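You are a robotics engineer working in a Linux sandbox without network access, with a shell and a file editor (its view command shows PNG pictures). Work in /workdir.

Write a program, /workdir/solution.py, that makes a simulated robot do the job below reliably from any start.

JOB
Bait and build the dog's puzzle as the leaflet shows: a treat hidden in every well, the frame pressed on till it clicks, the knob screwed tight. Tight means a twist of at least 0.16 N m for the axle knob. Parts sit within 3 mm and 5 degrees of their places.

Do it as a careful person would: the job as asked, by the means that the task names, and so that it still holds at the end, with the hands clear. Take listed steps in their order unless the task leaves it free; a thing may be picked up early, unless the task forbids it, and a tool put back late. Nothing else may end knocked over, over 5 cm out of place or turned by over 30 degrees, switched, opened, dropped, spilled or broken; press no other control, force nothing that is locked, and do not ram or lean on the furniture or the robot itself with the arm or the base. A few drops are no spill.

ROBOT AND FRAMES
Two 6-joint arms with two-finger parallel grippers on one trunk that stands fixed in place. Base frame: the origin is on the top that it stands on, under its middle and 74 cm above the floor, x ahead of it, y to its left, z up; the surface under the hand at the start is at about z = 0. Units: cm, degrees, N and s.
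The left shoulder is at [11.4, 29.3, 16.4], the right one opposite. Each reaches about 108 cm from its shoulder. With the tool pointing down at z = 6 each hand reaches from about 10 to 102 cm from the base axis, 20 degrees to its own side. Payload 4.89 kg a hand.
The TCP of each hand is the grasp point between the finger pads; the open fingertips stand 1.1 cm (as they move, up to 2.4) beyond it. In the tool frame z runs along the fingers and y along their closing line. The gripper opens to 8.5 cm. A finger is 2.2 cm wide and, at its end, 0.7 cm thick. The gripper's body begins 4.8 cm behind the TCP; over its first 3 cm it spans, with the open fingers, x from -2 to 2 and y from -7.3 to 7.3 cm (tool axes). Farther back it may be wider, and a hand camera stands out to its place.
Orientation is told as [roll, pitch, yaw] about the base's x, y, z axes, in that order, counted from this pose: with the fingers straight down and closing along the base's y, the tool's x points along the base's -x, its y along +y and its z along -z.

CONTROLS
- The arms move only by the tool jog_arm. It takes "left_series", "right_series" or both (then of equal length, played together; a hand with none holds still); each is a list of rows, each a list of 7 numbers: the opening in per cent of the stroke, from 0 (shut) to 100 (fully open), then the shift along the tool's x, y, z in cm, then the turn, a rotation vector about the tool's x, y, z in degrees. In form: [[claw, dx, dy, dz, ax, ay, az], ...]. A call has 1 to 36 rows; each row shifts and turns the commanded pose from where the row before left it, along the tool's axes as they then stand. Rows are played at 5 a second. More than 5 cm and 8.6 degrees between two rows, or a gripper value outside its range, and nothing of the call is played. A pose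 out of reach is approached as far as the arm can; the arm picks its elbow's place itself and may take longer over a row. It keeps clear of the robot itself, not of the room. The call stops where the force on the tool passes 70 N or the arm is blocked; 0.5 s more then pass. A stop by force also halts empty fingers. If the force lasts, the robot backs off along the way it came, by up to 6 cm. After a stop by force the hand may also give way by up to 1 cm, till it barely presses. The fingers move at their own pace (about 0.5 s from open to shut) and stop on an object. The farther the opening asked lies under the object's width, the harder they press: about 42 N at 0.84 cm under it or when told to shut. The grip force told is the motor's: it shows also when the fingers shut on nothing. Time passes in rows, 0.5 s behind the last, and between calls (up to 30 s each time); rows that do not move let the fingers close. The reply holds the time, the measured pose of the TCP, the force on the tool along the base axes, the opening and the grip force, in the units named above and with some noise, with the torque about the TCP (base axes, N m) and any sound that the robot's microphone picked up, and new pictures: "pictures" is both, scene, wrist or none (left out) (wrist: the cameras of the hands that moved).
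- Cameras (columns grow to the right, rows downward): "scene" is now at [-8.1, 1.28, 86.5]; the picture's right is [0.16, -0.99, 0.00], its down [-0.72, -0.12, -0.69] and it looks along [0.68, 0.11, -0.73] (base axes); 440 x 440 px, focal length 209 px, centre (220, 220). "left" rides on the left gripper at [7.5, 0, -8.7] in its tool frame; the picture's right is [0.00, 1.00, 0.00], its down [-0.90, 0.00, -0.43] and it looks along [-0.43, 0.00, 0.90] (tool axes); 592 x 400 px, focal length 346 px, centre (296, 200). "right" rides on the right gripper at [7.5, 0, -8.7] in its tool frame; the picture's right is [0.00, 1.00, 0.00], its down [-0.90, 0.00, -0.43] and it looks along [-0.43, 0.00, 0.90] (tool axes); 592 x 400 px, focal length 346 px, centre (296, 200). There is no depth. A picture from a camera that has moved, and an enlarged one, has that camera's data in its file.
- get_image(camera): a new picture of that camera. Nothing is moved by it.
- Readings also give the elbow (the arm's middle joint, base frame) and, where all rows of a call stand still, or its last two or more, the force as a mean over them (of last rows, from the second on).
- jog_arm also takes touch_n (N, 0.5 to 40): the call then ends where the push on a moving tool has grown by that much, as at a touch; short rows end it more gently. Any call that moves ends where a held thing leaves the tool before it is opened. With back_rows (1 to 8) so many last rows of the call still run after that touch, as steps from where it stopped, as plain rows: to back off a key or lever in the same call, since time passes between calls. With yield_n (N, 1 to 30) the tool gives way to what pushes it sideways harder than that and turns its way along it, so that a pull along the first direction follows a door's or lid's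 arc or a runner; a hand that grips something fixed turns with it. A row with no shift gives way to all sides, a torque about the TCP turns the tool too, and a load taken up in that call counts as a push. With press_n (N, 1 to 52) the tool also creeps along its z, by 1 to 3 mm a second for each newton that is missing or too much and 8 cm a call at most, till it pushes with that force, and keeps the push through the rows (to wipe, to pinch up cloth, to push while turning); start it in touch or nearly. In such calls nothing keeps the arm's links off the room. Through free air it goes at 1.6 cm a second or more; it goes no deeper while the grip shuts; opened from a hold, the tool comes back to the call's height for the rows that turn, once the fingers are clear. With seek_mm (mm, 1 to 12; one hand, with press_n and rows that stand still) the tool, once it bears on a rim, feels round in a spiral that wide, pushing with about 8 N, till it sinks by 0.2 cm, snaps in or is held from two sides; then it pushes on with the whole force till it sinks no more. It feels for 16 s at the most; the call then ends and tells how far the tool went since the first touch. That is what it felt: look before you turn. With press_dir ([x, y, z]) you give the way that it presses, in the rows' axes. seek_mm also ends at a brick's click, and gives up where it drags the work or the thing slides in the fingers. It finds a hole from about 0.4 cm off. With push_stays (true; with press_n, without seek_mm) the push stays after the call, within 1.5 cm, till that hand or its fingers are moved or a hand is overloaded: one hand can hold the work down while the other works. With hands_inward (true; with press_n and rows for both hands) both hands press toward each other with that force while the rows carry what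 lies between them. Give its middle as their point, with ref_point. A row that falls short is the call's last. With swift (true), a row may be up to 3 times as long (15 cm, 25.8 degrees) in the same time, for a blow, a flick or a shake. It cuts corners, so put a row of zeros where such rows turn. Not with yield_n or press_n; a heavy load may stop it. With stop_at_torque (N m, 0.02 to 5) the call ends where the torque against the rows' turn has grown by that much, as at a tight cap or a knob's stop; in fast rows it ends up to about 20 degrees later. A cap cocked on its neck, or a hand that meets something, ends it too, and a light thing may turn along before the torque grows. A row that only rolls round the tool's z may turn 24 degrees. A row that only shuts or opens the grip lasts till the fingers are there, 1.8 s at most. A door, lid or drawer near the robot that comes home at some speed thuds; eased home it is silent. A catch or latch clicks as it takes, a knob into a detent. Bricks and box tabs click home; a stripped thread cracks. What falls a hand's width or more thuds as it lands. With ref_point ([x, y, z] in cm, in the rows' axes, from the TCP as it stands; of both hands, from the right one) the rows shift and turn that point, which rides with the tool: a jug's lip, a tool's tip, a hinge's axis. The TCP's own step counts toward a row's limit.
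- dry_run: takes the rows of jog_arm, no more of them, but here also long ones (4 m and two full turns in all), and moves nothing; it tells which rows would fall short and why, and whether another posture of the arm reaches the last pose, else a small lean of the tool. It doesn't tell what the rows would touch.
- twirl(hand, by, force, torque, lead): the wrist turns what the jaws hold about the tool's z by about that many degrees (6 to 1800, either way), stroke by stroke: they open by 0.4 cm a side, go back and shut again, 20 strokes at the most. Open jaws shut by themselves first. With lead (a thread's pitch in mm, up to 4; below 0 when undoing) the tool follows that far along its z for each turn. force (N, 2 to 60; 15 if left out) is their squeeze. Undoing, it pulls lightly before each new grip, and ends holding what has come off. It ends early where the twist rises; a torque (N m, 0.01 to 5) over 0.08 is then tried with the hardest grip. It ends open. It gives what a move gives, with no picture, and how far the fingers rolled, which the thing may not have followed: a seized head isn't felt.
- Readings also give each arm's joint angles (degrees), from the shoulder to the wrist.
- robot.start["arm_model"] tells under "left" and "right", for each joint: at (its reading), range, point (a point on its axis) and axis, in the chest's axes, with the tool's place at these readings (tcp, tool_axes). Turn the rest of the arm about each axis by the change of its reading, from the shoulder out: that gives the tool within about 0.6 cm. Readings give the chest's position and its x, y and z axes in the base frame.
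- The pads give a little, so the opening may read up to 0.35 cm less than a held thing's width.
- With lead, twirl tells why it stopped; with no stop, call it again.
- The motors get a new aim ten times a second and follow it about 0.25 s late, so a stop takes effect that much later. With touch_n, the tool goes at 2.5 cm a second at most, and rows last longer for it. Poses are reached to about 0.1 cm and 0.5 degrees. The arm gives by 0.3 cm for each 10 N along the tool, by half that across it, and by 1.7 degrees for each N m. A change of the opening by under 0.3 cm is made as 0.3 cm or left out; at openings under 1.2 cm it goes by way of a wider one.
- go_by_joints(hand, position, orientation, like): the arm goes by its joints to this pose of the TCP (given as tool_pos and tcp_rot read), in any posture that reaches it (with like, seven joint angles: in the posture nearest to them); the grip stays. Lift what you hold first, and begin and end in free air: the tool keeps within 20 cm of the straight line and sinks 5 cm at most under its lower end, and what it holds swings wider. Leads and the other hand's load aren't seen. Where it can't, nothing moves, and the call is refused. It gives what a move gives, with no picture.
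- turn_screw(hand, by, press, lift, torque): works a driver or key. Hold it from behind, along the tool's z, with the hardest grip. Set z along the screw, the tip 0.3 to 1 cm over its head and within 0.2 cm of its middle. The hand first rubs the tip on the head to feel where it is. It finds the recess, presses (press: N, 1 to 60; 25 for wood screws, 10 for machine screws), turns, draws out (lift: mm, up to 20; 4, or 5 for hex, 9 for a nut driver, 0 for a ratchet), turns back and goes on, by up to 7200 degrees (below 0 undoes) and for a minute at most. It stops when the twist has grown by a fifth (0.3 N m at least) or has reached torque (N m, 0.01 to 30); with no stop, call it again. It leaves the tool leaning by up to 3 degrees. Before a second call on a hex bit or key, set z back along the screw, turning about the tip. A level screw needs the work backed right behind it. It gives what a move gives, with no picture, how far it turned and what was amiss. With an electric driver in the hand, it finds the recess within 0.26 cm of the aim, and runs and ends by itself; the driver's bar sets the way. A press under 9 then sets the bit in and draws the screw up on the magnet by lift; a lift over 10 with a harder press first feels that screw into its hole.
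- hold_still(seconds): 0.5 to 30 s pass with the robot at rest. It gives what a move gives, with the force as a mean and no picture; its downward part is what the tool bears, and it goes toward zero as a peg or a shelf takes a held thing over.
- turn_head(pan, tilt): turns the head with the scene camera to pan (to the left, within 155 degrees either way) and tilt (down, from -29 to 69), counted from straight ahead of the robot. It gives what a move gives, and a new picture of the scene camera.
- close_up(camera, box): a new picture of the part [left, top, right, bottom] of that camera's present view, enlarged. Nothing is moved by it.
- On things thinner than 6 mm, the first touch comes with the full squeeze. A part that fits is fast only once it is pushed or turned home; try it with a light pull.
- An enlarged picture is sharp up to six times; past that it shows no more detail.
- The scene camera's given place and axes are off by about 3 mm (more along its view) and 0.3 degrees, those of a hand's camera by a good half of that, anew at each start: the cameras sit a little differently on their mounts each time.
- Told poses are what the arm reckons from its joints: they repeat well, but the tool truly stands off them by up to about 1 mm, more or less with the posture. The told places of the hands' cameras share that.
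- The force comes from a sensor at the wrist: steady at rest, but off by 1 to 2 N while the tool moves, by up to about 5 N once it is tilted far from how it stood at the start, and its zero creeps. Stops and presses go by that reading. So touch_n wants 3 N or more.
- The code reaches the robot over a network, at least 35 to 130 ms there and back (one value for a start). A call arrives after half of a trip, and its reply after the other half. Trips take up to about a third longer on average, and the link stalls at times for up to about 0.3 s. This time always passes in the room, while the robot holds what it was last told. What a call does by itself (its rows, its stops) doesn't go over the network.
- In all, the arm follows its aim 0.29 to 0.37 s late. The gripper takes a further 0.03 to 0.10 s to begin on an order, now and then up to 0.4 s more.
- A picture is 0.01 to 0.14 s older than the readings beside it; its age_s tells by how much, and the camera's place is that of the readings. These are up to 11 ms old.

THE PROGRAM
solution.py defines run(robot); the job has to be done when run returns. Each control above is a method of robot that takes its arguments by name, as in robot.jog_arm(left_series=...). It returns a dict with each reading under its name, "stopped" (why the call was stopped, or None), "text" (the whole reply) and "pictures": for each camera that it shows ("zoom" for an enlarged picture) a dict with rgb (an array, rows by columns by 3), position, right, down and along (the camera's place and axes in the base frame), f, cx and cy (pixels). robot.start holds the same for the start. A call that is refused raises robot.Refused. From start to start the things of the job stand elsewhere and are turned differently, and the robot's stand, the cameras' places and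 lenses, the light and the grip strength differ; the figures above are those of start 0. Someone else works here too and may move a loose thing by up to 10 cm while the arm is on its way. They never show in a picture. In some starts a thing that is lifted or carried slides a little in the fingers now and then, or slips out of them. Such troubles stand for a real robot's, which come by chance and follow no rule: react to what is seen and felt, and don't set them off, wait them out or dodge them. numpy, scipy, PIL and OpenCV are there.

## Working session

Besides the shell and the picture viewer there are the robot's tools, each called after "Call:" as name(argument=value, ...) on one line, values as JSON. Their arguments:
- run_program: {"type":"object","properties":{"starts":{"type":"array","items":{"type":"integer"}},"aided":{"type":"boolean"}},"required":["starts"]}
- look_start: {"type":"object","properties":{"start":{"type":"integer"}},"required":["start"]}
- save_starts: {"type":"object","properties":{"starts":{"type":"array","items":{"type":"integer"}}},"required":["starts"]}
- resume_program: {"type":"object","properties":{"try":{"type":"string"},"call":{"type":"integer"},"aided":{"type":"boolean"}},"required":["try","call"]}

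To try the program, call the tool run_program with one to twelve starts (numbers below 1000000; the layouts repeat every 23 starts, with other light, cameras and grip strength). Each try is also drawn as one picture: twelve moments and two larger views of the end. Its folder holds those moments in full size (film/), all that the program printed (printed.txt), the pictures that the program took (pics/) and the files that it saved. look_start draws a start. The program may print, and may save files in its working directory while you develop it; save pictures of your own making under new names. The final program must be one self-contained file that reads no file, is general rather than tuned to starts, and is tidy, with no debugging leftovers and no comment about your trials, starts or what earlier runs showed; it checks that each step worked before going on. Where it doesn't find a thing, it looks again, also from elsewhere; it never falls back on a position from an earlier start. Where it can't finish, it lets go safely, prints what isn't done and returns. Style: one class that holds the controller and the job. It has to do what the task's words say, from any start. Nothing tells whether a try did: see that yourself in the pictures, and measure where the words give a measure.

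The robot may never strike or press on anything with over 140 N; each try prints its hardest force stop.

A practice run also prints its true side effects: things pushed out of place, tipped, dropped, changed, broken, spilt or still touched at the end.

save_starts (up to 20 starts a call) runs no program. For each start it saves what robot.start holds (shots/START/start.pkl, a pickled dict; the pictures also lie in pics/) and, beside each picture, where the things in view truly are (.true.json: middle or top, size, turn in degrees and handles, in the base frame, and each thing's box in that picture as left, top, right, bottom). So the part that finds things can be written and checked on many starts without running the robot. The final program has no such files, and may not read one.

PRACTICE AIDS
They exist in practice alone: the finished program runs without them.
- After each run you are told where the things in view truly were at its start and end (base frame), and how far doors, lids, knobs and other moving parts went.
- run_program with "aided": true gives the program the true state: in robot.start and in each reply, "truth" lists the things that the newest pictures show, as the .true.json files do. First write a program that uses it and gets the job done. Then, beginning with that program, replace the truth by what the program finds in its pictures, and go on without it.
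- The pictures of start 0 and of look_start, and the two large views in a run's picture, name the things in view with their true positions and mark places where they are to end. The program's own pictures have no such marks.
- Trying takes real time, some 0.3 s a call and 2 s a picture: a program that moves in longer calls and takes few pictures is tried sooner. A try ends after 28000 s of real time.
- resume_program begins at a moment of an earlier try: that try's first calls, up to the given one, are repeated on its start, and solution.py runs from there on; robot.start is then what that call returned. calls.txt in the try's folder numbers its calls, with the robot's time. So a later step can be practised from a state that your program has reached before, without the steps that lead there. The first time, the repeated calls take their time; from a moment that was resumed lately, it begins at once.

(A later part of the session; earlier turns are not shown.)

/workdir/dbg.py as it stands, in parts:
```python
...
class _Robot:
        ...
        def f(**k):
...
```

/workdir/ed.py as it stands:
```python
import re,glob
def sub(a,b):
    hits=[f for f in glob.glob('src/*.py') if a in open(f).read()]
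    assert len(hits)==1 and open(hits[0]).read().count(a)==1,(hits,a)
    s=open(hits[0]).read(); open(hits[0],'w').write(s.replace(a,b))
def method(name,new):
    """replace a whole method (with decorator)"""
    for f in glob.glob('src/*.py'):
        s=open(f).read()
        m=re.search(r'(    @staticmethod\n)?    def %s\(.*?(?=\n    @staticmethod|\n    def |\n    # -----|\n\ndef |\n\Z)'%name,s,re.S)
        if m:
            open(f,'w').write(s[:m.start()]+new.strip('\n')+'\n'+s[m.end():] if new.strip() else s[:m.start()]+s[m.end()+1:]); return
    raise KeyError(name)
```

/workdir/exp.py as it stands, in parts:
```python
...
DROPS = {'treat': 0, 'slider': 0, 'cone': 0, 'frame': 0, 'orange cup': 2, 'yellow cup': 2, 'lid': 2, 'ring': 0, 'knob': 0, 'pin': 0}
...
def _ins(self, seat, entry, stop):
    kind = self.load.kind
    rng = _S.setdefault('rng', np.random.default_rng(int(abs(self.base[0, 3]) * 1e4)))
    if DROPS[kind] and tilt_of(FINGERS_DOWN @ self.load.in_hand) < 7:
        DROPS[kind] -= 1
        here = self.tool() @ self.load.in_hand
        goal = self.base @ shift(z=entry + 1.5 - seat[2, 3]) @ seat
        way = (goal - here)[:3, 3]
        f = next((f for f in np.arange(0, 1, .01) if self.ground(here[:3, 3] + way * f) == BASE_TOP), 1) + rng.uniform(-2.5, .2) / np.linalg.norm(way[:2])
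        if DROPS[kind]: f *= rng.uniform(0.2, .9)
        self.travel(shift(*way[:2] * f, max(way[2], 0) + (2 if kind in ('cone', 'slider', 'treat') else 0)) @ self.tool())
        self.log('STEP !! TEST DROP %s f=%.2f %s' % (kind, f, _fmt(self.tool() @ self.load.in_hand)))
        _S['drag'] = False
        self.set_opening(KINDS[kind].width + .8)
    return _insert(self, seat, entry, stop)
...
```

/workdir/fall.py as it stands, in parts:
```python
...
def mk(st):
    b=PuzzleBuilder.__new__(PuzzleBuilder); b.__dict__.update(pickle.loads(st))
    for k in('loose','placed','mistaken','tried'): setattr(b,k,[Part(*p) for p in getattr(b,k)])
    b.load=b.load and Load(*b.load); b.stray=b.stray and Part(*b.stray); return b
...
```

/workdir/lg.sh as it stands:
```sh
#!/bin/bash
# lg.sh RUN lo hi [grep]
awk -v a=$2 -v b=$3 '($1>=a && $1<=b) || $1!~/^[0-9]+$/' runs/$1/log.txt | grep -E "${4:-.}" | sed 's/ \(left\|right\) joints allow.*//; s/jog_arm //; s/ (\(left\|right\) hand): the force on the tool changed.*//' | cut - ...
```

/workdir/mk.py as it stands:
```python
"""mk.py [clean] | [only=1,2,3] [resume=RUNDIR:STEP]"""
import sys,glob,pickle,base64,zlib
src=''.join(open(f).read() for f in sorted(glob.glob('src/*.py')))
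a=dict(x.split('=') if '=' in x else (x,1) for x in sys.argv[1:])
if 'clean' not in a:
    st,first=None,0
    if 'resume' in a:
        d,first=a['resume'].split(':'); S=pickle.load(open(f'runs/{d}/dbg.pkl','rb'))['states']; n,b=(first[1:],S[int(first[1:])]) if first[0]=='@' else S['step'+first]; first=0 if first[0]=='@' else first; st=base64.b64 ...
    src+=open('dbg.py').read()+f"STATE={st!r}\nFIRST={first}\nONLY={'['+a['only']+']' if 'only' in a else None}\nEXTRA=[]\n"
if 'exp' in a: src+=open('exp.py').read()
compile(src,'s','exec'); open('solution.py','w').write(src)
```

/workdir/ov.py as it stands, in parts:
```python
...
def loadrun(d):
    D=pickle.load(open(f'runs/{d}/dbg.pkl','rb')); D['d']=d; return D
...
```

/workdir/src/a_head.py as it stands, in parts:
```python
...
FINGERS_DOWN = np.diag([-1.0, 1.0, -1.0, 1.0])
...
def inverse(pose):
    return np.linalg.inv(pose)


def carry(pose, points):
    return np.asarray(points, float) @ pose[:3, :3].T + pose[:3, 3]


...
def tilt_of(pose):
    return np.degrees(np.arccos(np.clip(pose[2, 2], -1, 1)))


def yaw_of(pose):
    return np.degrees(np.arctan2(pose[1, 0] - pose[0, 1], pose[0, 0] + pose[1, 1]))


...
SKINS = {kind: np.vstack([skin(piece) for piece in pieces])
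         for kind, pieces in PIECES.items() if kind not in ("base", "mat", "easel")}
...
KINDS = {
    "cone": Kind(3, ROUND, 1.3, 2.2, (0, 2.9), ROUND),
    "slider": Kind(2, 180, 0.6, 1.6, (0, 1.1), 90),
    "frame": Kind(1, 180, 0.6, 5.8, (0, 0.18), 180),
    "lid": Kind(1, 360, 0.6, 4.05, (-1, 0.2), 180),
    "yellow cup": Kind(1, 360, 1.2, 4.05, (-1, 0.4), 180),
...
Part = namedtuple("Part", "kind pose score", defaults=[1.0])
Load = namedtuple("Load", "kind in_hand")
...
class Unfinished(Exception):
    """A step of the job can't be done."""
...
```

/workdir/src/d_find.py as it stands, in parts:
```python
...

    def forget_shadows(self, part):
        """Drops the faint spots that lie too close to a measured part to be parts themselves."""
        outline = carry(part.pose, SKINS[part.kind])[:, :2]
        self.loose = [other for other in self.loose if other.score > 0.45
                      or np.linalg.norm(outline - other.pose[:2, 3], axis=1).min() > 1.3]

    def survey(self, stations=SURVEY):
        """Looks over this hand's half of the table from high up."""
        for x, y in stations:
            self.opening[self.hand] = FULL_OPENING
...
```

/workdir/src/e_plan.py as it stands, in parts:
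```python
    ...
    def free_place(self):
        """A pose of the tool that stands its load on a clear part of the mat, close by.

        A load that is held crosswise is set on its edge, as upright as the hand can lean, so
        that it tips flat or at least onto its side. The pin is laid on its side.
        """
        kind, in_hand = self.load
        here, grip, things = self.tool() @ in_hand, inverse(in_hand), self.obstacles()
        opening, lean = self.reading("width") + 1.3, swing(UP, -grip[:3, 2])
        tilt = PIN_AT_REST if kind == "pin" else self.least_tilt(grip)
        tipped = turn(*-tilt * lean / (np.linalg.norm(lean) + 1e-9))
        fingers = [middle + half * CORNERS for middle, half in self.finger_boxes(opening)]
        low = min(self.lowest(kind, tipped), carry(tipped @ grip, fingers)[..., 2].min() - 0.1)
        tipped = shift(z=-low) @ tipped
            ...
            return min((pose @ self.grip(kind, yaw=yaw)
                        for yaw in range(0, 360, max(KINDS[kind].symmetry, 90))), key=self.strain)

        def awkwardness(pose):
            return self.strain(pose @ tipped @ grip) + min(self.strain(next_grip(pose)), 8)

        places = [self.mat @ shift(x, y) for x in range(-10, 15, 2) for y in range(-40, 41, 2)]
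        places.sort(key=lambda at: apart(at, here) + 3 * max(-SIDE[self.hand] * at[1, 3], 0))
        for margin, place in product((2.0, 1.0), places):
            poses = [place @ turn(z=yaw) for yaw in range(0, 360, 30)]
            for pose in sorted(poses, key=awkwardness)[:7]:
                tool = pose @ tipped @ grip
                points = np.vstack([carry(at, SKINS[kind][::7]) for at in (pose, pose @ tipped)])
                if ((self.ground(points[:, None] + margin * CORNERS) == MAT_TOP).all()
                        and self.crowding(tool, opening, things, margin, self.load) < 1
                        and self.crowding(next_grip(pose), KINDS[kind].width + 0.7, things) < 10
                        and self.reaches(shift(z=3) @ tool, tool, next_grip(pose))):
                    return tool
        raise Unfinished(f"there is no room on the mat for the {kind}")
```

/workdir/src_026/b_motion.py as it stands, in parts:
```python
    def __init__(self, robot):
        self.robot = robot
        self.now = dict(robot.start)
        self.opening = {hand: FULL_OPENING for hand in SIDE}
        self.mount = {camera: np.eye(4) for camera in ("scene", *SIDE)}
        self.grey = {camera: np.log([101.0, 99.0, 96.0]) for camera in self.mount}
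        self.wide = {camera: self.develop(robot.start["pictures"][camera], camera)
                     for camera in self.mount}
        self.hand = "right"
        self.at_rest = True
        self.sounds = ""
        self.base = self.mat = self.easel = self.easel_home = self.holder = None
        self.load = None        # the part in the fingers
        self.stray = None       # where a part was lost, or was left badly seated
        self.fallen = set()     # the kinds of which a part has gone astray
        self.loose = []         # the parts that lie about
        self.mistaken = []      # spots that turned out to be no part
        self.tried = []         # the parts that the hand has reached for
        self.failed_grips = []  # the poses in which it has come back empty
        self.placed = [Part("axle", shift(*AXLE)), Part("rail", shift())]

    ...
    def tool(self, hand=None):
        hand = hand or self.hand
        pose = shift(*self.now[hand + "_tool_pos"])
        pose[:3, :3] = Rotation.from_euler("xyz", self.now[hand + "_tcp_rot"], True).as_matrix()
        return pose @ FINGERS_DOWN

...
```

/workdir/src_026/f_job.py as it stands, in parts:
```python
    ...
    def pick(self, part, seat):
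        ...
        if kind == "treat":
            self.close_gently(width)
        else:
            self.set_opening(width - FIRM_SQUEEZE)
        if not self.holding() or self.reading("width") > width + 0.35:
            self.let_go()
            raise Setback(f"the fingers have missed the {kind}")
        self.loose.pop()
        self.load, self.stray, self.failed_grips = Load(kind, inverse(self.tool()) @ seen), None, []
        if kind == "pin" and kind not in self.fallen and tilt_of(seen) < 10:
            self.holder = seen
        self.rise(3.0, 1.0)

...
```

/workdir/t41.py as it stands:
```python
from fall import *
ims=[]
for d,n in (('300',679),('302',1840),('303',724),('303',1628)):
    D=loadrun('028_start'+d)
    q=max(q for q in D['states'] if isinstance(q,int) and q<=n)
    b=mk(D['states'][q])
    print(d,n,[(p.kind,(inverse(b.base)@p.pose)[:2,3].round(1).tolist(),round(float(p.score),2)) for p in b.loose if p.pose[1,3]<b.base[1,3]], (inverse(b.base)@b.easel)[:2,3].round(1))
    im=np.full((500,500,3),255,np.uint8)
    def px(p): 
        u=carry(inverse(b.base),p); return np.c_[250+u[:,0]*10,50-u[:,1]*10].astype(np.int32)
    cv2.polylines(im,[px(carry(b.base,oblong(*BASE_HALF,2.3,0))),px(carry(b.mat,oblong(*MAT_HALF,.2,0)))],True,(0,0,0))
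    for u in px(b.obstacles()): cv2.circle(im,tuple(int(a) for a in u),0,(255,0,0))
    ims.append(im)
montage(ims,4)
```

```bash
cd /workdir && for s in 306 307 308 309 310 311; do echo "== $s"; W=175 ./lg.sh 029_start$s 0 9999 "STEP !!|locate|pick\(|push|free_place" | sed 's/Setback//; s/(\([a-z ]*\)) -> (\1 /(\1 /'; done
```

```text
== 306
  83  133.8 locate(orange cup <43.38 -30.53 1.03 y-0.0 t0.0> 0.88)  cpu1.9
  92  146.1 pick(orange cup) -> None in hand <0.99 -0.01 -2.57 y-0.1 t0.2> w4.03 g45.5
  94  149.0  STEP !! TEST DROP orange cup f=0.62 <46.34 -12.19 11.81 y-0.0 t0.5>
  96  151.4 STEP !! ('the orange cup has slipped from the fingers')
 130  180.3 locate(orange cup <46.33 -9.28 3.02 y169.8 t0.3> 0.83)  cpu22.7
 135  213.1  push(<39.94 -8.72 4.14 y0.0 t0.0> <43.44 -8.72 4.14 y0.0 t0.0>) -> None 
 135  213.1 STEP !! ('there is no room to take the orange cup')
 167  238.4 locate(orange cup <49.51 -9.58 3.07 y165.0 t0.6> 0.85)  cpu20.4
 172  269.5  push(<43.16 -8.72 4.20 y0.0 t0.0> <46.66 -8.72 4.20 y0.0 t0.0>) -> None 
 172  269.5 STEP !! ('there is no room to take the orange cup')
 204  295.2 locate(orange cup <52.60 -9.94 2.99 y157.4 t0.2> 0.82)  cpu23.1
 209  329.1  push(<58.31 -8.54 4.22 y45.0 t0.0> <54.93 -9.44 4.22 y45.0 t0.0>) -> None 
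 209  329.1 STEP !! ('there is no room to take the orange cup')
 241  355.1 locate(orange cup <50.00 -10.77 3.02 y150.0 t0.3> 0.88)  cpu26.7
 250  391.0 pick(orange cup) -> None in hand <-2.28 -0.02 0.87 y-180.0 t29.9> w4.8 g44.9
 250  391.0 STEP !! ('the orange cup is askew in the fingers')
 251  391.0  free_place() -> <64.90 -8.68 4.49 y-89.7 t55.0>  cpu1.9
 291  467.6 locate(orange cup <57.35 -7.26 3.05 y10.6 t89.7> 0.88)  cpu66.9
 296  494.4  push(<51.27 -10.31 4.96 y30.0 t0.0> <54.77 -10.31 4.96 y30.0 t0.0>) -> None 
 296  494.4 STEP !! ('there is no room to take the orange cup')
 319  512.3 locate(orange cup <58.74 -8.87 3.05 y-5.3 t90.4> 0.82)  cpu17.7
 324  539.9  push(<64.97 -5.54 5.70 y60.0 t0.0> <63.22 -8.57 5.70 y60.0 t0.0>) -> None 
 324  539.9 STEP !! ('there is no room to take the orange cup')
 347  558.4 locate(orange cup <58.89 -7.98 3.06 y-9.9 t90.0> 0.81)  cpu15.9
 356  583.4 pick(orange cup) -> None in hand <-0.53 0.98 -1.99 y-0.2 t90.2> w2.0 g46.0
 356  583.4 STEP !! ('the orange cup is askew in the fingers')
 356  583.4   free_place !! there is no room on the mat for the orange cup
 356  583.4 STEP !! GAVE UP Unfinished('there is no room on the mat for the orange cup')
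 356  583.4   free_place !! there is no room on the mat for the orange cup
 356  583.4 STEP !! GAVE UP Unfinished('there is no room on the mat for the orange cup')
== 307
  89  141.4 locate(orange cup <39.60 -36.02 0.79 y65.9 t10.2> 0.84)  cpu6.3
  99  159.3 pick(orange cup) -> None in hand <-0.99 0.01 -2.61 y-179.9 t0.2> w4.08 g39.8
 101  162.0  STEP !! TEST DROP orange cup f=0.28 <41.96 -26.35 11.90 y65.8 t9.9>
 103  164.4 STEP !! ('the orange cup has slipped from the fingers')
 145  212.0 locate(orange cup <45.99 -29.61 3.34 y-157.7 t11.9> 0.90)  cpu28.6
 158  244.9 pick(orange cup) -> None in hand <-2.83 -0.03 0.82 y179.9 t30.0> w4.8 g40.5
 158  244.9 STEP !! ('the orange cup is askew in the fingers')
 159  244.9  free_place() -> <54.07 -25.65 4.07 y150.9 t55.0> 
 199  321.5 locate(orange cup <59.54 -19.98 2.99 y-107.7 t89.9> 0.88)  cpu75.3
 208  355.8 pick(orange cup) -> None in hand <0.44 -0.94 -1.66 y-165.3 t89.9> w2.0 g42.0
 208  355.8 STEP !! ('the orange cup is askew in the fingers')
 208  355.8   free_place !! there is no room on the mat for the orange cup
 208  355.8 STEP !! GAVE UP Unfinished('there is no room on the mat for the orange cup')
 208  355.8   free_place !! there is no room on the mat for the orange cup
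 208  355.8 STEP !! GAVE UP Unfinished('there is no room on the mat for the orange cup')
== 308
  83  128.8 locate(orange cup <46.66 -34.22 1.01 y43.7 t0.0> 0.90)  cpu2.1
  92  141.0 pick(orange cup) -> None in hand <1.01 0.03 -2.65 y0.0 t0.2> w4.09 g45.5
  94  143.1  STEP !! TEST DROP orange cup f=0.17 <46.93 -28.61 11.87 y43.5 t0.3>
  96  145.3 STEP !! ('the orange cup has slipped from the fingers')
 130  173.4 locate(orange cup <47.56 -28.62 1.94 y39.5 t29.5> 0.88)  cpu23.4
 140  203.9 pick(orange cup) -> None in hand <0.96 -0.08 -3.35 y-0.1 t0.3> w4.09 g46.7
 142  206.6  STEP !! TEST DROP orange cup f=0.71 <48.14 -8.82 11.81 y39.1 t29.4>
 144  208.8 STEP !! ('the orange cup has slipped from the fingers')
 178  235.4 locate(orange cup <49.02 -10.61 1.73 y21.2 t8.8> 0.87)  cpu21.1
 187  262.3 pick(orange cup) -> None in hand <0.93 -0.03 -2.63 y-0.0 t0.3> w4.12 g47.1
 225  310.0 locate(yellow cup <45.49 -22.13 1.04 y-15.2 t0.0> 0.82)  cpu1.8
 234  321.2 pick(yellow cup) -> None in hand <0.95 -0.10 -2.54 y-0.1 t0.5> w4.09 g46.6
 236  323.0  STEP !! TEST DROP yellow cup f=0.17 <45.95 -18.36 11.85 y-15.1 t0.2>
 238  325.4 STEP !! ('the yellow cup has slipped from the fingers')
 281  366.2 locate(yellow cup <45.76 -23.54 2.99 y134.6 t0.8> 0.88)  cpu28.2
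 293  400.9 STEP !! ('the fingers have missed the yellow cup')
 316  421.3 locate(yellow cup <45.73 -23.54 2.97 y134.9 t0.9> 0.83)  cpu21.0
 328  452.5 pick(yellow cup) -> None in hand <-2.80 0.04 0.84 y179.9 t30.0> w4.79 g41.7
 328  452.5 STEP !! ('the yellow cup is askew in the fingers')
 329  452.5  free_place() -> <44.68 -24.78 4.07 y-118.5 t55.0> 
 369  525.0 locate(yellow cup <39.04 -20.22 3.07 y-14.7 t89.6> 0.78)  cpu64.6
 378  549.8 pick(yellow cup) -> None in hand <-0.54 0.96 -1.56 y0.0 t89.9> w1.99 g46.6
 378  549.8 STEP !! ('the yellow cup is askew in the fingers')
 379  549.8  free_place() -> <43.25 -27.09 4.56 y30.0 t55.0> 
 407  577.2 locate(yellow cup <44.45 -30.88 3.01 y23.5 t89.2> 0.92)  cpu18.3
 416  604.6 pick(yellow cup) -> None in hand <-0.62 -1.03 -1.68 y0.2 t90.1> w1.99 g50.9
 416  604.6 STEP !! ('the yellow cup is askew in the fingers')
 417  604.6  free_place() -> <46.13 -27.84 4.56 y59.9 t55.0> 
 445  633.1 locate(yellow cup <46.08 -28.43 0.98 y63.0 t0.1> 0.88)  cpu18.2
 454  659.5 pick(yellow cup) -> None in hand <1.06 -0.06 -2.57 y-0.2 t0.1> w4.03 g42.7
 456  663.0  STEP !! TEST DROP yellow cup f=0.78 <47.86 -7.24 11.99 y63.0 t0.3>
 458  665.5 STEP !! ('the yellow cup has slipped from the fingers')
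 492  691.0 locate(yellow cup <48.13 -6.58 3.33 y62.4 t27.8> 0.85)  cpu17.0
 501  715.5 pick(yellow cup) -> None in hand <0.98 -0.11 -2.60 y0.1 t0.1> w4.09 g45.9
 538  762.0 locate(lid <43.60 -14.53 1.05 y-0.1 t0.0> 0.90) 
 547  773.1 pick(lid) -> None in hand <1.02 -0.04 -2.38 y-0.1 t0.4> w4.09 g46.1
 549  775.0  STEP !! TEST DROP lid f=0.22 <44.56 -11.71 11.98 y0.0 t0.2>
 551  777.3 STEP !! ('the lid has slipped from the fingers')
 585  804.5 locate(lid <44.64 -11.67 1.01 y0.1 t0.1> 0.85)  cpu18.6
 594  829.4 pick(lid) -> None in hand <0.95 -0.01 -2.45 y-0.2 t0.1> w4.09 g46.8
 596  831.7  STEP !! TEST DROP lid f=0.38 <46.08 -7.55 11.87 y0.1 t0.1>
 598  833.9 STEP !! ('the lid has slipped from the fingers')
 632  859.2 locate(lid <45.98 -7.66 2.21 y7.1 t39.0> 0.87)  cpu15.4
 636  881.1  push(<50.56 -4.34 6.07 y75.0 t0.0> <49.65 -7.72 6.07 y75.0 t0.0>) -> None 
 636  881.1 STEP !! ('there is no room to take the lid')
 668  904.2 locate(lid <45.95 -8.35 2.99 y-172.9 t37.9> 0.87)  cpu15.4
 673  931.9  push(<52.97 -7.70 5.10 y-0.0 t0.0> <49.94 -9.45 5.10 y-0.0 t0.0>) -> None 
 673  931.9 STEP !! ('there is no room to take the lid')
 705  954.5 locate(lid <43.37 -8.65 1.93 y7.1 t29.4> 0.85)  cpu18.6
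 710  987.3  push(<38.39 -6.66 4.56 y120.0 t0.0> <38.39 -10.16 4.56 y120.0 t0.0>) -> None 
 710  987.3 STEP !! ('there is no room to take the lid')
 742 1012.4 locate(lid <43.68 -9.61 1.01 y11.6 t0.0> 0.80)  cpu18.8
 751 1038.7 pick(lid) -> None in hand <3.76 -0.02 -2.40 y-0.2 t0.2> w3.39 g51.5
== 309
  89  138.2 locate(orange cup <46.28 -35.54 0.75 y29.1 t15.8> 0.70)  cpu6.7
  99  155.7 pick(orange cup) -> None in hand <0.98 0.03 -2.67 y-0.2 t0.3> w4.08 g42.4
 101  158.1  STEP !! TEST DROP orange cup f=0.22 <46.69 -27.80 11.82 y28.8 t15.6>
 103  160.5 STEP !! ('the orange cup has slipped from the fingers')
 145  205.5 locate(orange cup <46.99 -30.58 2.93 y177.0 t0.3> 0.91)  cpu28.2
 154  237.2 pick(orange cup) -> None in hand <-2.11 0.01 1.36 y179.7 t45.3> w4.79 g40.5
 154  237.2 STEP !! ('the orange cup is askew in the fingers')
 158  237.2  free_place() -> <48.91 -27.94 4.09 y118.8 t55.0>  cpu5.6
 196  314.1 locate(orange cup <47.56 -23.98 3.00 y-67.7 t0.2> 0.77)  cpu80.0
 205  351.0 pick(orange cup) -> None in hand <0.98 -0.05 -2.65 y0.2 t0.2> w4.08 g38.6
 207  353.8  STEP !! TEST DROP orange cup f=0.77 <48.12 -6.30 11.81 y-67.8 t0.3>
 209  356.1 STEP !! ('the orange cup has slipped from the fingers')
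 243  385.8 locate(orange cup <46.65 -7.40 2.77 y-52.4 t21.5> 0.84)  cpu24.6
 252  419.0 pick(orange cup) -> None in hand <0.99 -0.10 -2.59 y-0.1 t0.3> w4.08 g43.4
 279  459.3 STEP !! ('the orange cup is askew in the fingers')
 279  459.3   free_place !! there is no room on the mat for the orange cup
 279  459.3 STEP !! GAVE UP Unfinished('there is no room on the mat for the orange cup')
 279  459.3   free_place !! there is no room on the mat for the orange cup
 279  459.3 STEP !! GAVE UP Unfinished('there is no room on the mat for the orange cup')
== 310
  89  147.4 locate(orange cup <43.82 -31.48 0.80 y-124.9 t9.3> 0.84)  cpu6.1
  99  166.0 pick(orange cup) -> None in hand <0.97 -0.02 -2.51 y-0.1 t0.2> w4.08 g44.2
 101  169.0  STEP !! TEST DROP orange cup f=0.38 <45.53 -17.87 11.91 y-124.9 t9.0>
 103  171.5 STEP !! ('the orange cup has slipped from the fingers')
 137  205.6 locate(orange cup <46.14 -17.63 3.03 y-119.6 t0.3> 0.86)  cpu24.8
 146  239.5 pick(orange cup) -> None in hand <1.01 -0.05 -2.66 y-0.2 t0.2> w4.08 g41.8
 148  242.3  STEP !! TEST DROP orange cup f=0.68 <47.53 -2.93 11.90 y-119.6 t0.2>
 150  244.8 STEP !! ('the orange cup has slipped from the fingers')
 184  277.2 locate(orange cup <47.75 -3.91 2.80 y-122.2 t9.2> 0.83)  cpu21.6
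 193  309.4 pick(orange cup) -> None in hand <1.10 0.03 -2.62 y-0.2 t0.2> w4.08 g42.1
 231  364.9 locate(yellow cup <43.53 -17.57 1.05 y-0.2 t0.0> 0.74)  cpu1.7
 240  377.4 pick(yellow cup) -> None in hand <1.01 0.01 -2.55 y0.2 t0.5> w4.03 g41.7
 242  380.1  STEP !! TEST DROP yellow cup f=0.54 <46.14 -6.10 11.88 y-0.0 t0.1>
 244  382.6 STEP !! ('the yellow cup has slipped from the fingers')
 278  413.5 locate(yellow cup <46.41 -5.40 1.62 y10.0 t12.9> 0.82)  cpu27.4
 291  448.5 pick(yellow cup) -> None in hand <3.79 0.02 -2.89 y0.1 t0.2> w3.35 g46.8
 293  450.6  STEP !! TEST DROP yellow cup f=0.16 <46.70 -3.87 11.96 y10.1 t13.0>
 295  453.1 STEP !! ('the yellow cup has slipped from the fingers')
 329  483.2 locate(yellow cup <46.71 -4.12 1.09 y-2.1 t0.0> 0.85)  cpu23.2
 334  518.5  push(<40.37 -3.22 4.36 y-15.0 t0.0> <42.85 -5.69 4.36 y-15.0 t0.0>) -> None 
 334  518.5 STEP !! ('there is no room to take the yellow cup')
 366  545.4 locate(yellow cup <49.11 -4.68 1.06 y7.6 t0.0> 0.82)  cpu18.0
 371  576.1  push(<43.07 -3.66 4.33 y-30.0 t0.0> <46.57 -3.66 4.33 y-30.0 t0.0>) -> None 
 371  576.1 STEP !! ('there is no room to take the yellow cup')
 403  603.0 locate(yellow cup <51.41 -5.16 1.04 y17.3 t0.0> 0.80)  cpu19.2
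 414  630.8 pick(yellow cup) -> None in hand <0.46 -0.00 -3.61 y0.2 t10.2> w4.11 g44.3
 414  630.8 STEP !! ('the yellow cup is askew in the fingers')
 415  630.8  free_place() -> <65.12 -2.17 4.47 y89.8 t10.2>  cpu1.7
 444  663.5 locate(yellow cup <65.15 -1.06 0.99 y89.8 t0.1> 0.82)  cpu20.3
 453  693.8 pick(yellow cup) -> None in hand <0.99 0.04 -2.59 y-0.0 t0.0> w4.08 g41.2
 490  744.3 locate(lid <43.53 -9.82 1.05 y-3.5 t0.0> 0.90) 
 499  756.7 pick(lid) -> None in hand <0.99 -0.08 -2.45 y0.1 t0.3> w4.08 g41.4
 501  758.9  STEP !! TEST DROP lid f=0.26 <44.83 -6.23 11.89 y-3.2 t0.2>
 503  761.4 STEP !! ('the lid has slipped from the fingers')
 537  791.4 locate(lid <44.86 -6.15 2.07 y176.3 t0.5> 0.87)  cpu15.6
 546  815.2 pick(lid) -> None in hand <0.98 0.01 -2.44 y-0.2 t0.1> w4.08 g42.2
 548  817.4  STEP !! TEST DROP lid f=0.27 <45.77 -3.36 11.91 y-3.6 t0.5>
 550  819.8 STEP !! ('the lid has slipped from the fingers')
 584  850.0 locate(lid <46.00 -3.65 0.99 y-7.3 t0.0> 0.77)  cpu19.4
 589  884.1  push(<53.01 -4.13 3.64 y-0.0 t0.0> <49.98 -5.88 3.64 y-0.0 t0.0>) -> None 
 589  884.1 STEP !! ('there is no room to take the lid')
 621  909.7 locate(lid <43.47 -3.68 2.04 y166.6 t0.3> 0.85)  cpu15.4
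 626  940.0  push(<38.50 -0.38 3.71 y120.0 t0.0> <38.50 -3.88 3.71 y120.0 t0.0>) -> None 
 626  940.0 STEP !! ('there is no room to take the lid')
 658  967.5 locate(lid <44.46 -5.27 1.03 y5.0 t0.0> 0.88)  cpu15.6
 667  992.1 pick(lid) -> None in hand <3.76 0.04 -2.41 y0.2 t0.4> w3.41 g46.5
== 311
  40   61.4 locate(ring <32.26 -14.92 1.00 y0.1 t0.0>) -> (ring <32.19 -14.76 0.04 y3.0 t0.0> 0.92)  cpu1.9
  49   74.6 pick(ring) -> None in hand <-0.06 0.05 -2.54 y-29.9 t0.1> w2.73 g46.2
  50   74.6  free_place() -> <45.01 -27.97 3.54 y-59.9 t0.1> 
 110  173.6 locate(orange cup <42.80 -36.19 0.79 y-139.4 t10.3> 0.85)  cpu7.0
 120  192.6 pick(orange cup) -> None in hand <1.01 0.06 -2.60 y0.1 t0.5> w4.03 g38.6
 122  195.3  STEP !! TEST DROP orange cup f=0.24 <44.24 -27.76 11.85 y-139.2 t10.3>
 124  197.8 STEP !! ('the orange cup has slipped from the fingers')
 167  247.2 locate(orange cup <38.59 -33.79 3.00 y65.9 t0.5> 0.85)  cpu29.4
 177  280.8 pick(orange cup) -> None in hand <-2.29 -0.03 1.23 y-179.7 t30.3> w4.81 g41.9
 177  280.8 STEP !! ('the orange cup is askew in the fingers')
 178  280.8  free_place() -> <55.02 -26.19 4.26 y-89.7 t55.0> 
 218  356.2 locate(orange cup <45.61 -26.77 3.73 y-178.7 t40.6> 0.85)  cpu78.5
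 223  393.7  push(<39.21 -26.18 5.08 y0.0 t0.0> <42.71 -26.18 5.08 y0.0 t0.0>) -> None 
 223  393.7 STEP !! ('there is no room to take the orange cup')
 246  414.7 locate(orange cup <48.79 -27.10 3.79 y-177.1 t37.3> 0.86)  cpu22.0
 251  447.4  push(<42.44 -27.69 5.30 y15.0 t0.0> <45.82 -28.59 5.30 y15.0 t0.0>) -> None 
 251  447.4 STEP !! ('there is no room to take the orange cup')
 274  468.3 locate(orange cup <50.29 -26.07 2.99 y-171.2 t0.7> 0.81)  cpu20.3
 284  498.0 pick(orange cup) -> None in hand <-2.73 -0.07 0.81 y-179.6 t30.1> w4.81 g38.3
 284  498.0 STEP !! ('the orange cup is askew in the fingers')
 285  498.0  free_place() -> <65.02 -8.75 4.15 y-89.6 t55.0>  cpu2.3
 325  577.4 locate(orange cup <57.78 -9.28 3.00 y0.6 t90.4> 0.79)  cpu59.7
 330  603.4  push(<51.17 -8.27 4.79 y-0.0 t0.0> <54.20 -10.02 4.79 y-0.0 t0.0>) -> None 
 330  603.4 STEP !! ('there is no room to take the orange cup')
 363  642.2 locate(orange cup <60.62 -9.50 3.06 y6.7 t90.6> 0.83)  cpu28.6
 368  666.6  push(<53.94 -8.40 4.90 y-15.0 t0.0> <56.41 -10.88 4.90 y-15.0 t0.0>) -> None 
 368  666.6 STEP !! ('there is no room to take the orange cup')
 391  684.7 locate(orange cup <62.73 -9.99 2.96 y26.7 t89.5> 0.87)  cpu16.6
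 400  710.2 pick(orange cup) -> None in hand <-0.56 -0.97 -1.63 y0.4 t90.0> w2.0 g45.2
 400  710.2 STEP !! ('the orange cup is askew in the fingers')
 401  710.2  free_place() -> <55.87 -26.28 4.57 y29.8 t55.0>  cpu6.0
 430  746.4 locate(orange cup <55.33 -26.75 1.02 y32.6 t0.0> 0.76)  cpu19.7
 439  774.9 pick(orange cup) -> None in hand <0.94 -0.00 -2.55 y0.2 t0.3> w4.08 g42.4
 441  777.8  STEP !! TEST DROP orange cup f=0.70 <50.36 -8.71 11.89 y32.5 t0.1>
 443  780.2 STEP !! ('the orange cup has slipped from the fingers')
 477  808.0 locate(orange cup <50.98 -9.66 1.92 y21.3 t28.2> 0.84)  cpu16.9
 486  832.7 pick(orange cup) -> None in hand <0.95 -0.04 -3.32 y-0.1 t0.1> w4.08 g41.9
 524  883.9 locate(yellow cup <43.44 -22.39 1.09 y0.8 t0.0> 0.76) 
 534  895.8 pick(yellow cup) -> None in hand <0.96 0.04 -2.68 y-0.2 t0.2> w4.03 g40.5
 536  898.1  STEP !! TEST DROP yellow cup f=0.23 <44.41 -17.41 11.95 y0.8 t0.5>
 538  900.5 STEP !! ('the yellow cup has slipped from the fingers')
 572  931.2 locate(yellow cup <44.01 -18.45 1.50 y18.9 t15.1> 0.87)  cpu21.1
 582  960.2 pick(yellow cup) -> None in hand <1.28 -0.01 -2.51 y-0.2 t9.9> w4.03 g46.3
 582  960.2 STEP !! ('the yellow cup is askew in the fingers')
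 583  960.2  free_place() -> <50.16 -21.89 3.70 y0.3 t9.9> 
 611  988.3 locate(yellow cup <50.98 -21.81 1.03 y-0.2 t0.1> 0.77)  cpu19.8
 620 1016.9 pick(yellow cup) -> None in hand <1.00 0.01 -2.52 y0.0 t0.3> w4.03 g39.3
 622 1019.8  STEP !! TEST DROP yellow cup f=0.73 <48.93 -6.56 11.95 y-0.2 t0.2>
 624 1022.2 STEP !! ('the yellow cup has slipped from the fingers')
 658 1052.0 locate(yellow cup <48.67 -7.89 3.07 y2.8 t89.6> 0.83)  cpu20.3
 667 1079.3 pick(yellow cup) -> None in hand <-0.53 1.09 -1.97 y-0.4 t90.0> w2.0 g41.9
 667 1079.3 STEP !! ('the yellow cup is askew in the fingers')
 668 1079.3  free_place() -> <56.00 -25.35 4.57 y90.6 t55.0>  cpu8.0
 697 1124.9 locate(yellow cup <56.31 -25.83 0.99 y91.4 t0.1> 0.79)  cpu22.2
 706 1157.4 pick(yellow cup) -> None in hand <0.96 -0.00 -2.56 y0.3 t0.1> w4.08 g39.6
 743 1208.0 locate(lid <43.64 -14.53 1.10 y-177.5 t0.0> 0.78) 
 752 1219.9 pick(lid) -> None in hand <-1.05 -0.01 -2.44 y179.7 t0.4> w4.08 g41.5
 754 1222.2  STEP !! TEST DROP lid f=0.47 <45.81 -8.01 11.95 y-177.5 t0.1>
 756 1224.7 STEP !! ('the lid has slipped from the fingers')
 790 1253.3 locate(lid <46.26 -8.83 2.88 y-6.6 t31.3> 0.86)  cpu16.9
 795 1282.8  push(<39.33 -7.40 4.93 y-15.0 t0.0> <41.80 -9.88 4.93 y-15.0 t0.0>) -> None 
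 795 1282.8 STEP !! ('there is no room to take the lid')
 827 1308.5 locate(lid <47.37 -9.03 2.00 y-2.0 t0.5> 0.72)  cpu15.8
 832 1337.7  push(<53.71 -8.33 3.69 y15.0 t0.0> <51.23 -10.80 3.69 y15.0 t0.0>) -> None 
 832 1337.7 STEP !! ('there is no room to take the lid')
 864 1362.9 locate(lid <45.03 -9.71 2.08 y-16.8 t0.2> 0.86)  cpu17.8
 873 1391.9 pick(lid) -> None in hand <3.78 0.05 -2.38 y0.2 t0.2> w3.35 g46.6
 875 1393.9  STEP !! TEST DROP lid f=0.33 <46.16 -6.89 11.94 y163.4 t0.3>
 877 1396.3 STEP !! ('the lid has slipped from the fingers')
 920 1441.3 locate(lid <45.30 -11.43 1.02 y178.5 t0.0> 0.77)  cpu21.5
 929 1470.6 pick(lid) -> None in hand <1.04 0.05 -2.38 y-0.3 t0.3> w4.03 g41.4
```

```bash
cd /workdir && sed -e "s/for d,n in .*/for d,n in (('306',356),('307',208),('309',279),('311',401)):/" -e 's/028_/029_/' t41.py > t42.py && python3 t42.py; W=220 ./lg.sh 029_start309 252 279
```

```text
306 356 [('frame', [14.6, -29.3], 0.69), ('lid', [-6.0, -21.9], 0.65), ('yellow cup', [-6.4, -29.9], 0.68), ('pin', [5.6, -24.0], 0.82), ('ring', [5.6, -31.0], 0.79), ('knob', [-3.4, -44.6], 0.57), ('orange cup', [9.0, -15.9], 0.81)] [-20.7  -7.7]
307 208 [('frame', [15.0, -30.4], 0.62), ('lid', [-6.7, -22.7], 0.68), ('yellow cup', [-11.0, -30.7], 0.77), ('pin', [5.6, -23.4], 0.84), ('ring', [-2.0, -33.4], 0.64), ('knob', [3.6, -40.4], 0.48), ('orange cup', [9.6, -27.9], 0.88)] [-19.9  -7.9]
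309 279 [('frame', [15.0, -30.4], 0.48), ('lid', [-6.7, -22.3], 0.77), ('yellow cup', [-9.0, -30.3], 0.8), ('orange cup', [-1.7, -34.0], 0.47), ('pin', [6.3, -23.0], 0.65), ('treat', [19.3, -0.7], 0.83), ('ring', [-14.7, -30.3], 0.65), ('knob', [12.6, -44.4], 0.53)] [-20.9  -8. ]
311 401 [('frame', [14.7, -29.2], 0.76), ('lid', [-6.0, -22.5], 0.69), ('yellow cup', [-6.0, -30.2], 0.74), ('pin', [5.3, -23.5], 0.83), ('treat', [13.0, -0.5], 0.85), ('ring', [-5.3, -37.2], 0.77), ('knob', [-5.7, -36.9], 0.44), ('orange cup', [12.8, -18.0], 0.87)] [-18.7  -7.9]
 252  419.0 pick(orange cup) -> None in hand <0.99 -0.10 -2.59 y-0.1 t0.3> w4.08 g43.4
 257  423.9   fit(orange cup <48.34 -1.03 11.92 y-0.3 t0.2> (V257)) -> <48.37 -0.97 11.87 y-0.6 t0.4> 
 257  423.9   agreement(orange cup) -> 0.85 
 257  423.9   best_fit(orange cup  (V257)) -> (orange cup <48.39 -0.96 11.84 y-0.6 t0.6> 0.86) 
 257  423.9  check_load() -> None in hand <1.01 -0.04 -2.64 y-0.4 t0.5> w4.08 g43.4
 258  423.9  fit(base <50.01 7.96 3.23 y-0.1 t0.0> (V258)) -> <49.98 7.95 3.20 y-0.0 t0.0> 
 258  423.9  agreement(base) -> 0.90 
 263  432.4  settle(<47.29 -0.98 13.55 y0.4 t0.5>) -> None (-0.00 0.01 -0.03)(-0.24 0.01 -0.17)
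 264  432.4  * {'touch_n': 6, 'yield_n': 2} pos[47.31, -0.97, 9.65] rot[0.2, 0.4, 0.1] F[0.3, 0.1, -0.1] T[-0.03, 0.0, -0.03] w4.08 g43.1 stopped in row 23
 265  437.6  * {'touch_n': 6, 'yield_n': 2} pos[47.31, -0.97, 9.63] rot[0.2, 0.4, 0.1] F[0.5, 0.1, -0.1] T[-0.06, -0.01, -0.01] w4.08 g42.6 stopped in row 3
 268  442.4   fit(orange cup <48.34 -1.03 11.92 y-0.3 t0.2> (V268)) -> <48.33 -1.01 11.91 y-0.3 t3.0> 
 268  442.4   agreement(orange cup) -> 0.85 
 268  442.4   best_fit(orange cup  (V268)) -> (orange cup <48.33 -1.01 11.92 y-0.3 t3.1> 0.85) 
 268  442.4  check_load() -> None in hand <1.00 -0.02 -2.65 y-0.4 t2.5> w4.08 g42.7
 269  442.4  fit(base <49.98 7.95 3.20 y-0.0 t0.0> (V269)) -> <49.99 7.98 3.20 y-0.0 t0.0> 
 269  442.4  agreement(base) -> 0.91 
 274  450.8  settle(<47.10 -0.96 13.51 y0.4 t2.5>) -> None (-0.02 -0.03 -0.00)(-0.14 0.07 -0.04)
 275  450.8  * {'touch_n': 6, 'yield_n': 2} pos[47.13, -0.96, 10.44] rot[0.1, -2.4, 0.4] F[0.0, -0.2, -0.4] T[0.02, 0.1, -0.02] w4.08 g42.3 stopped in row 18
 276  454.9  * {'touch_n': 6, 'yield_n': 2} pos[47.11, -0.96, 10.4] rot[0.1, -2.4, 0.4] F[-0.5, 0.0, -0.6] T[-0.01, 0.08, 0.0] w4.08 g42.6 stopped in row 3
 279  459.3   fit(orange cup <48.18 -1.00 11.92 y0.0 t0.1> (V279)) -> <48.21 -1.03 11.89 y-0.9 t1.4> 
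 279  459.3   agreement(orange cup) -> 0.29 
 279  459.3   best_fit(orange cup  (V279)) -> (orange cup <48.07 -0.98 12.01 y0.1 t20.4> 0.88) 
 279  459.3  check_load() -> None in hand <0.89 0.00 -2.55 y-0.3 t22.8> w4.08 g42.8
 279  459.3  insert !! the orange cup is askew in the fingers
 279  459.3 STEP !! Setback('the orange cup is askew in the fingers')
 279  459.3   free_place !! there is no room on the mat for the orange cup
 279  459.3  lay_down !! there is no room on the mat for the orange cup
 279  459.3 STEP !! GAVE UP Unfinished('there is no room on the mat for the orange cup')
 279  459.3   free_place !! there is no room on the mat for the orange cup
 279  459.3  lay_down !! there is no room on the mat for the orange cup
 279  459.3 STEP !! GAVE UP Unfinished('there is no room on the mat for the orange cup')
 279  459.3 END
```

View /workdir/pics/z1.png

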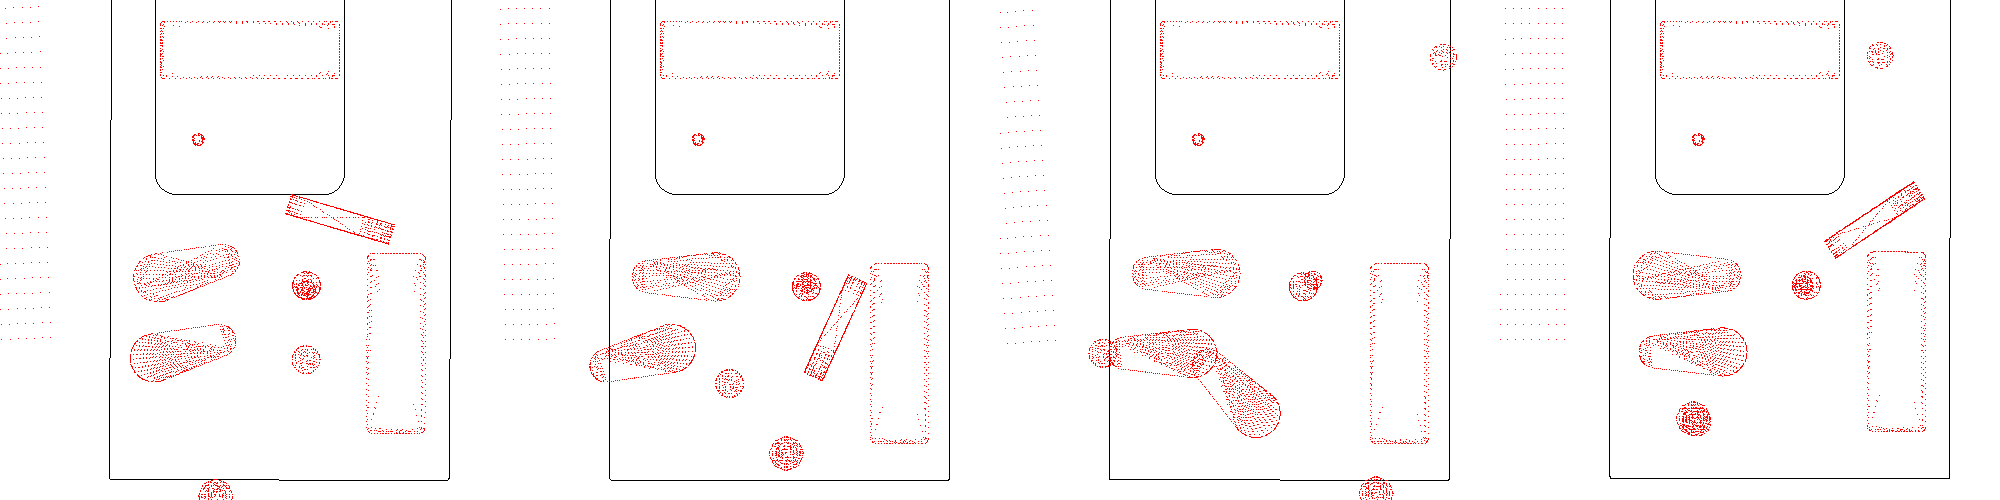

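```bash
cd /workdir && cat > e9.py <<'EOF'
from ed import *
method('forget_shadows','''
    def forget_shadows(self, part):
        """Drops the spots that are the measured part over again, or faint and too close to it."""
        outline = carry(part.pose, SKINS[part.kind])[:, :2]
        if KINDS[part.kind].count == 1:
            self.loose = [other for other in self.loose if other.kind != part.kind]
        self.loose = [other for other in self.loose if other.score > 0.45
                      or np.linalg.norm(outline - other.pose[:2, 3], axis=1).min() > 1.3]
''')
sub('''        that it tips flat or at least onto its side. The pin is laid on its side.
''','''        that it tips flat or at least onto its side. The pin is laid on its side. If the mat has
        no room, the load goes back to where it was taken.
''')
sub('product((2.0, 1.0), places)','product((2.0, 1.0, 0.4), places)')
sub('''        raise Unfinished(f"there is no room on the mat for the {kind}")
''','''        return self.taken_at
''')
sub('''        self.stray = None       # where''','''        self.taken_at = None    # the tool's pose when it took that part
        self.stray = None       # where''')
sub('''        self.load, self.stray, self.failed_grips = Load(kind, inverse(self.tool()) @ seen), None, []
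''','''        self.taken_at, self.stray, self.failed_grips = self.tool(), None, []
        self.load = Load(kind, inverse(self.taken_at) @ seen)
''')
EOF
python3 e9.py; python3 mk.py clean
cat > t43.py <<'EOF'
from fall import *
def fmt(a):
    u = a @ FINGERS_DOWN
    return '<%.1f %.1f %.1f y%.0f t%.0f>' % (*a[:3, 3], yaw_of(u), tilt_of(u))
for d,n in (('306',356),('307',208),('309',279)):
    D=loadrun('029_start'+d)
    q=max(q for q in D['states'] if isinstance(q,int) and q<=n)
    b=mk(D['states'][q]); k='orange cup'
    pose=[f[2] for f in D['fits'] if f[1]==k][-1]
    m=n if d=='309' else n-1
    for i in range(q-3,m+1): b.now.update(D['replies'][i][2])
    b.load=Load(k,inverse(b.tool())@pose); b.taken_at=np.eye(4); b.forget_shadows(Part(k,pose)); b.reaches=lambda *a:True
    for fr in (1,0):
        if not fr: b.loose=[p for p in b.loose if p.kind!='frame']
        t=time.time(); print(d,fr,fmt(b.free_place()),round(time.time()-t,1))
EOF
python3 t43.py
```

```text
306 1 <55.8 -27.5 4.6 y90 t55> 14.0
306 0 <63.9 -26.6 4.6 y-90 t55> 1.8
307 1 <56.0 -23.9 4.6 y-75 t55> 12.3
307 0 <61.6 -22.7 4.6 y75 t55> 0.1
309 1 <52.0 -27.6 3.4 y60 t23> 1.9
309 0 <63.0 -19.9 3.4 y90 t23> 1.5
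```

```bash
cd /workdir && python3 - <<'EOF'
s=open('exp.py').read()
import re
s=re.sub(r"DROPS = .*","DROPS = {'treat': 1, 'slider': 1, 'cone': 1, 'frame': 1, 'orange cup': 1, 'yellow cup': 1, 'lid': 1, 'ring': 1, 'knob': 1, 'pin': 1}",s)
s=s.replace("if DROPS[kind]: f *= rng.uniform(0.2, .9)","f = rng.uniform(0, 1) ** 1.5")
open('exp.py','w').write(s)
EOF
python3 mk.py exp; rm -rf src_029; cp -r src src_029
```

```text
(no output)
```

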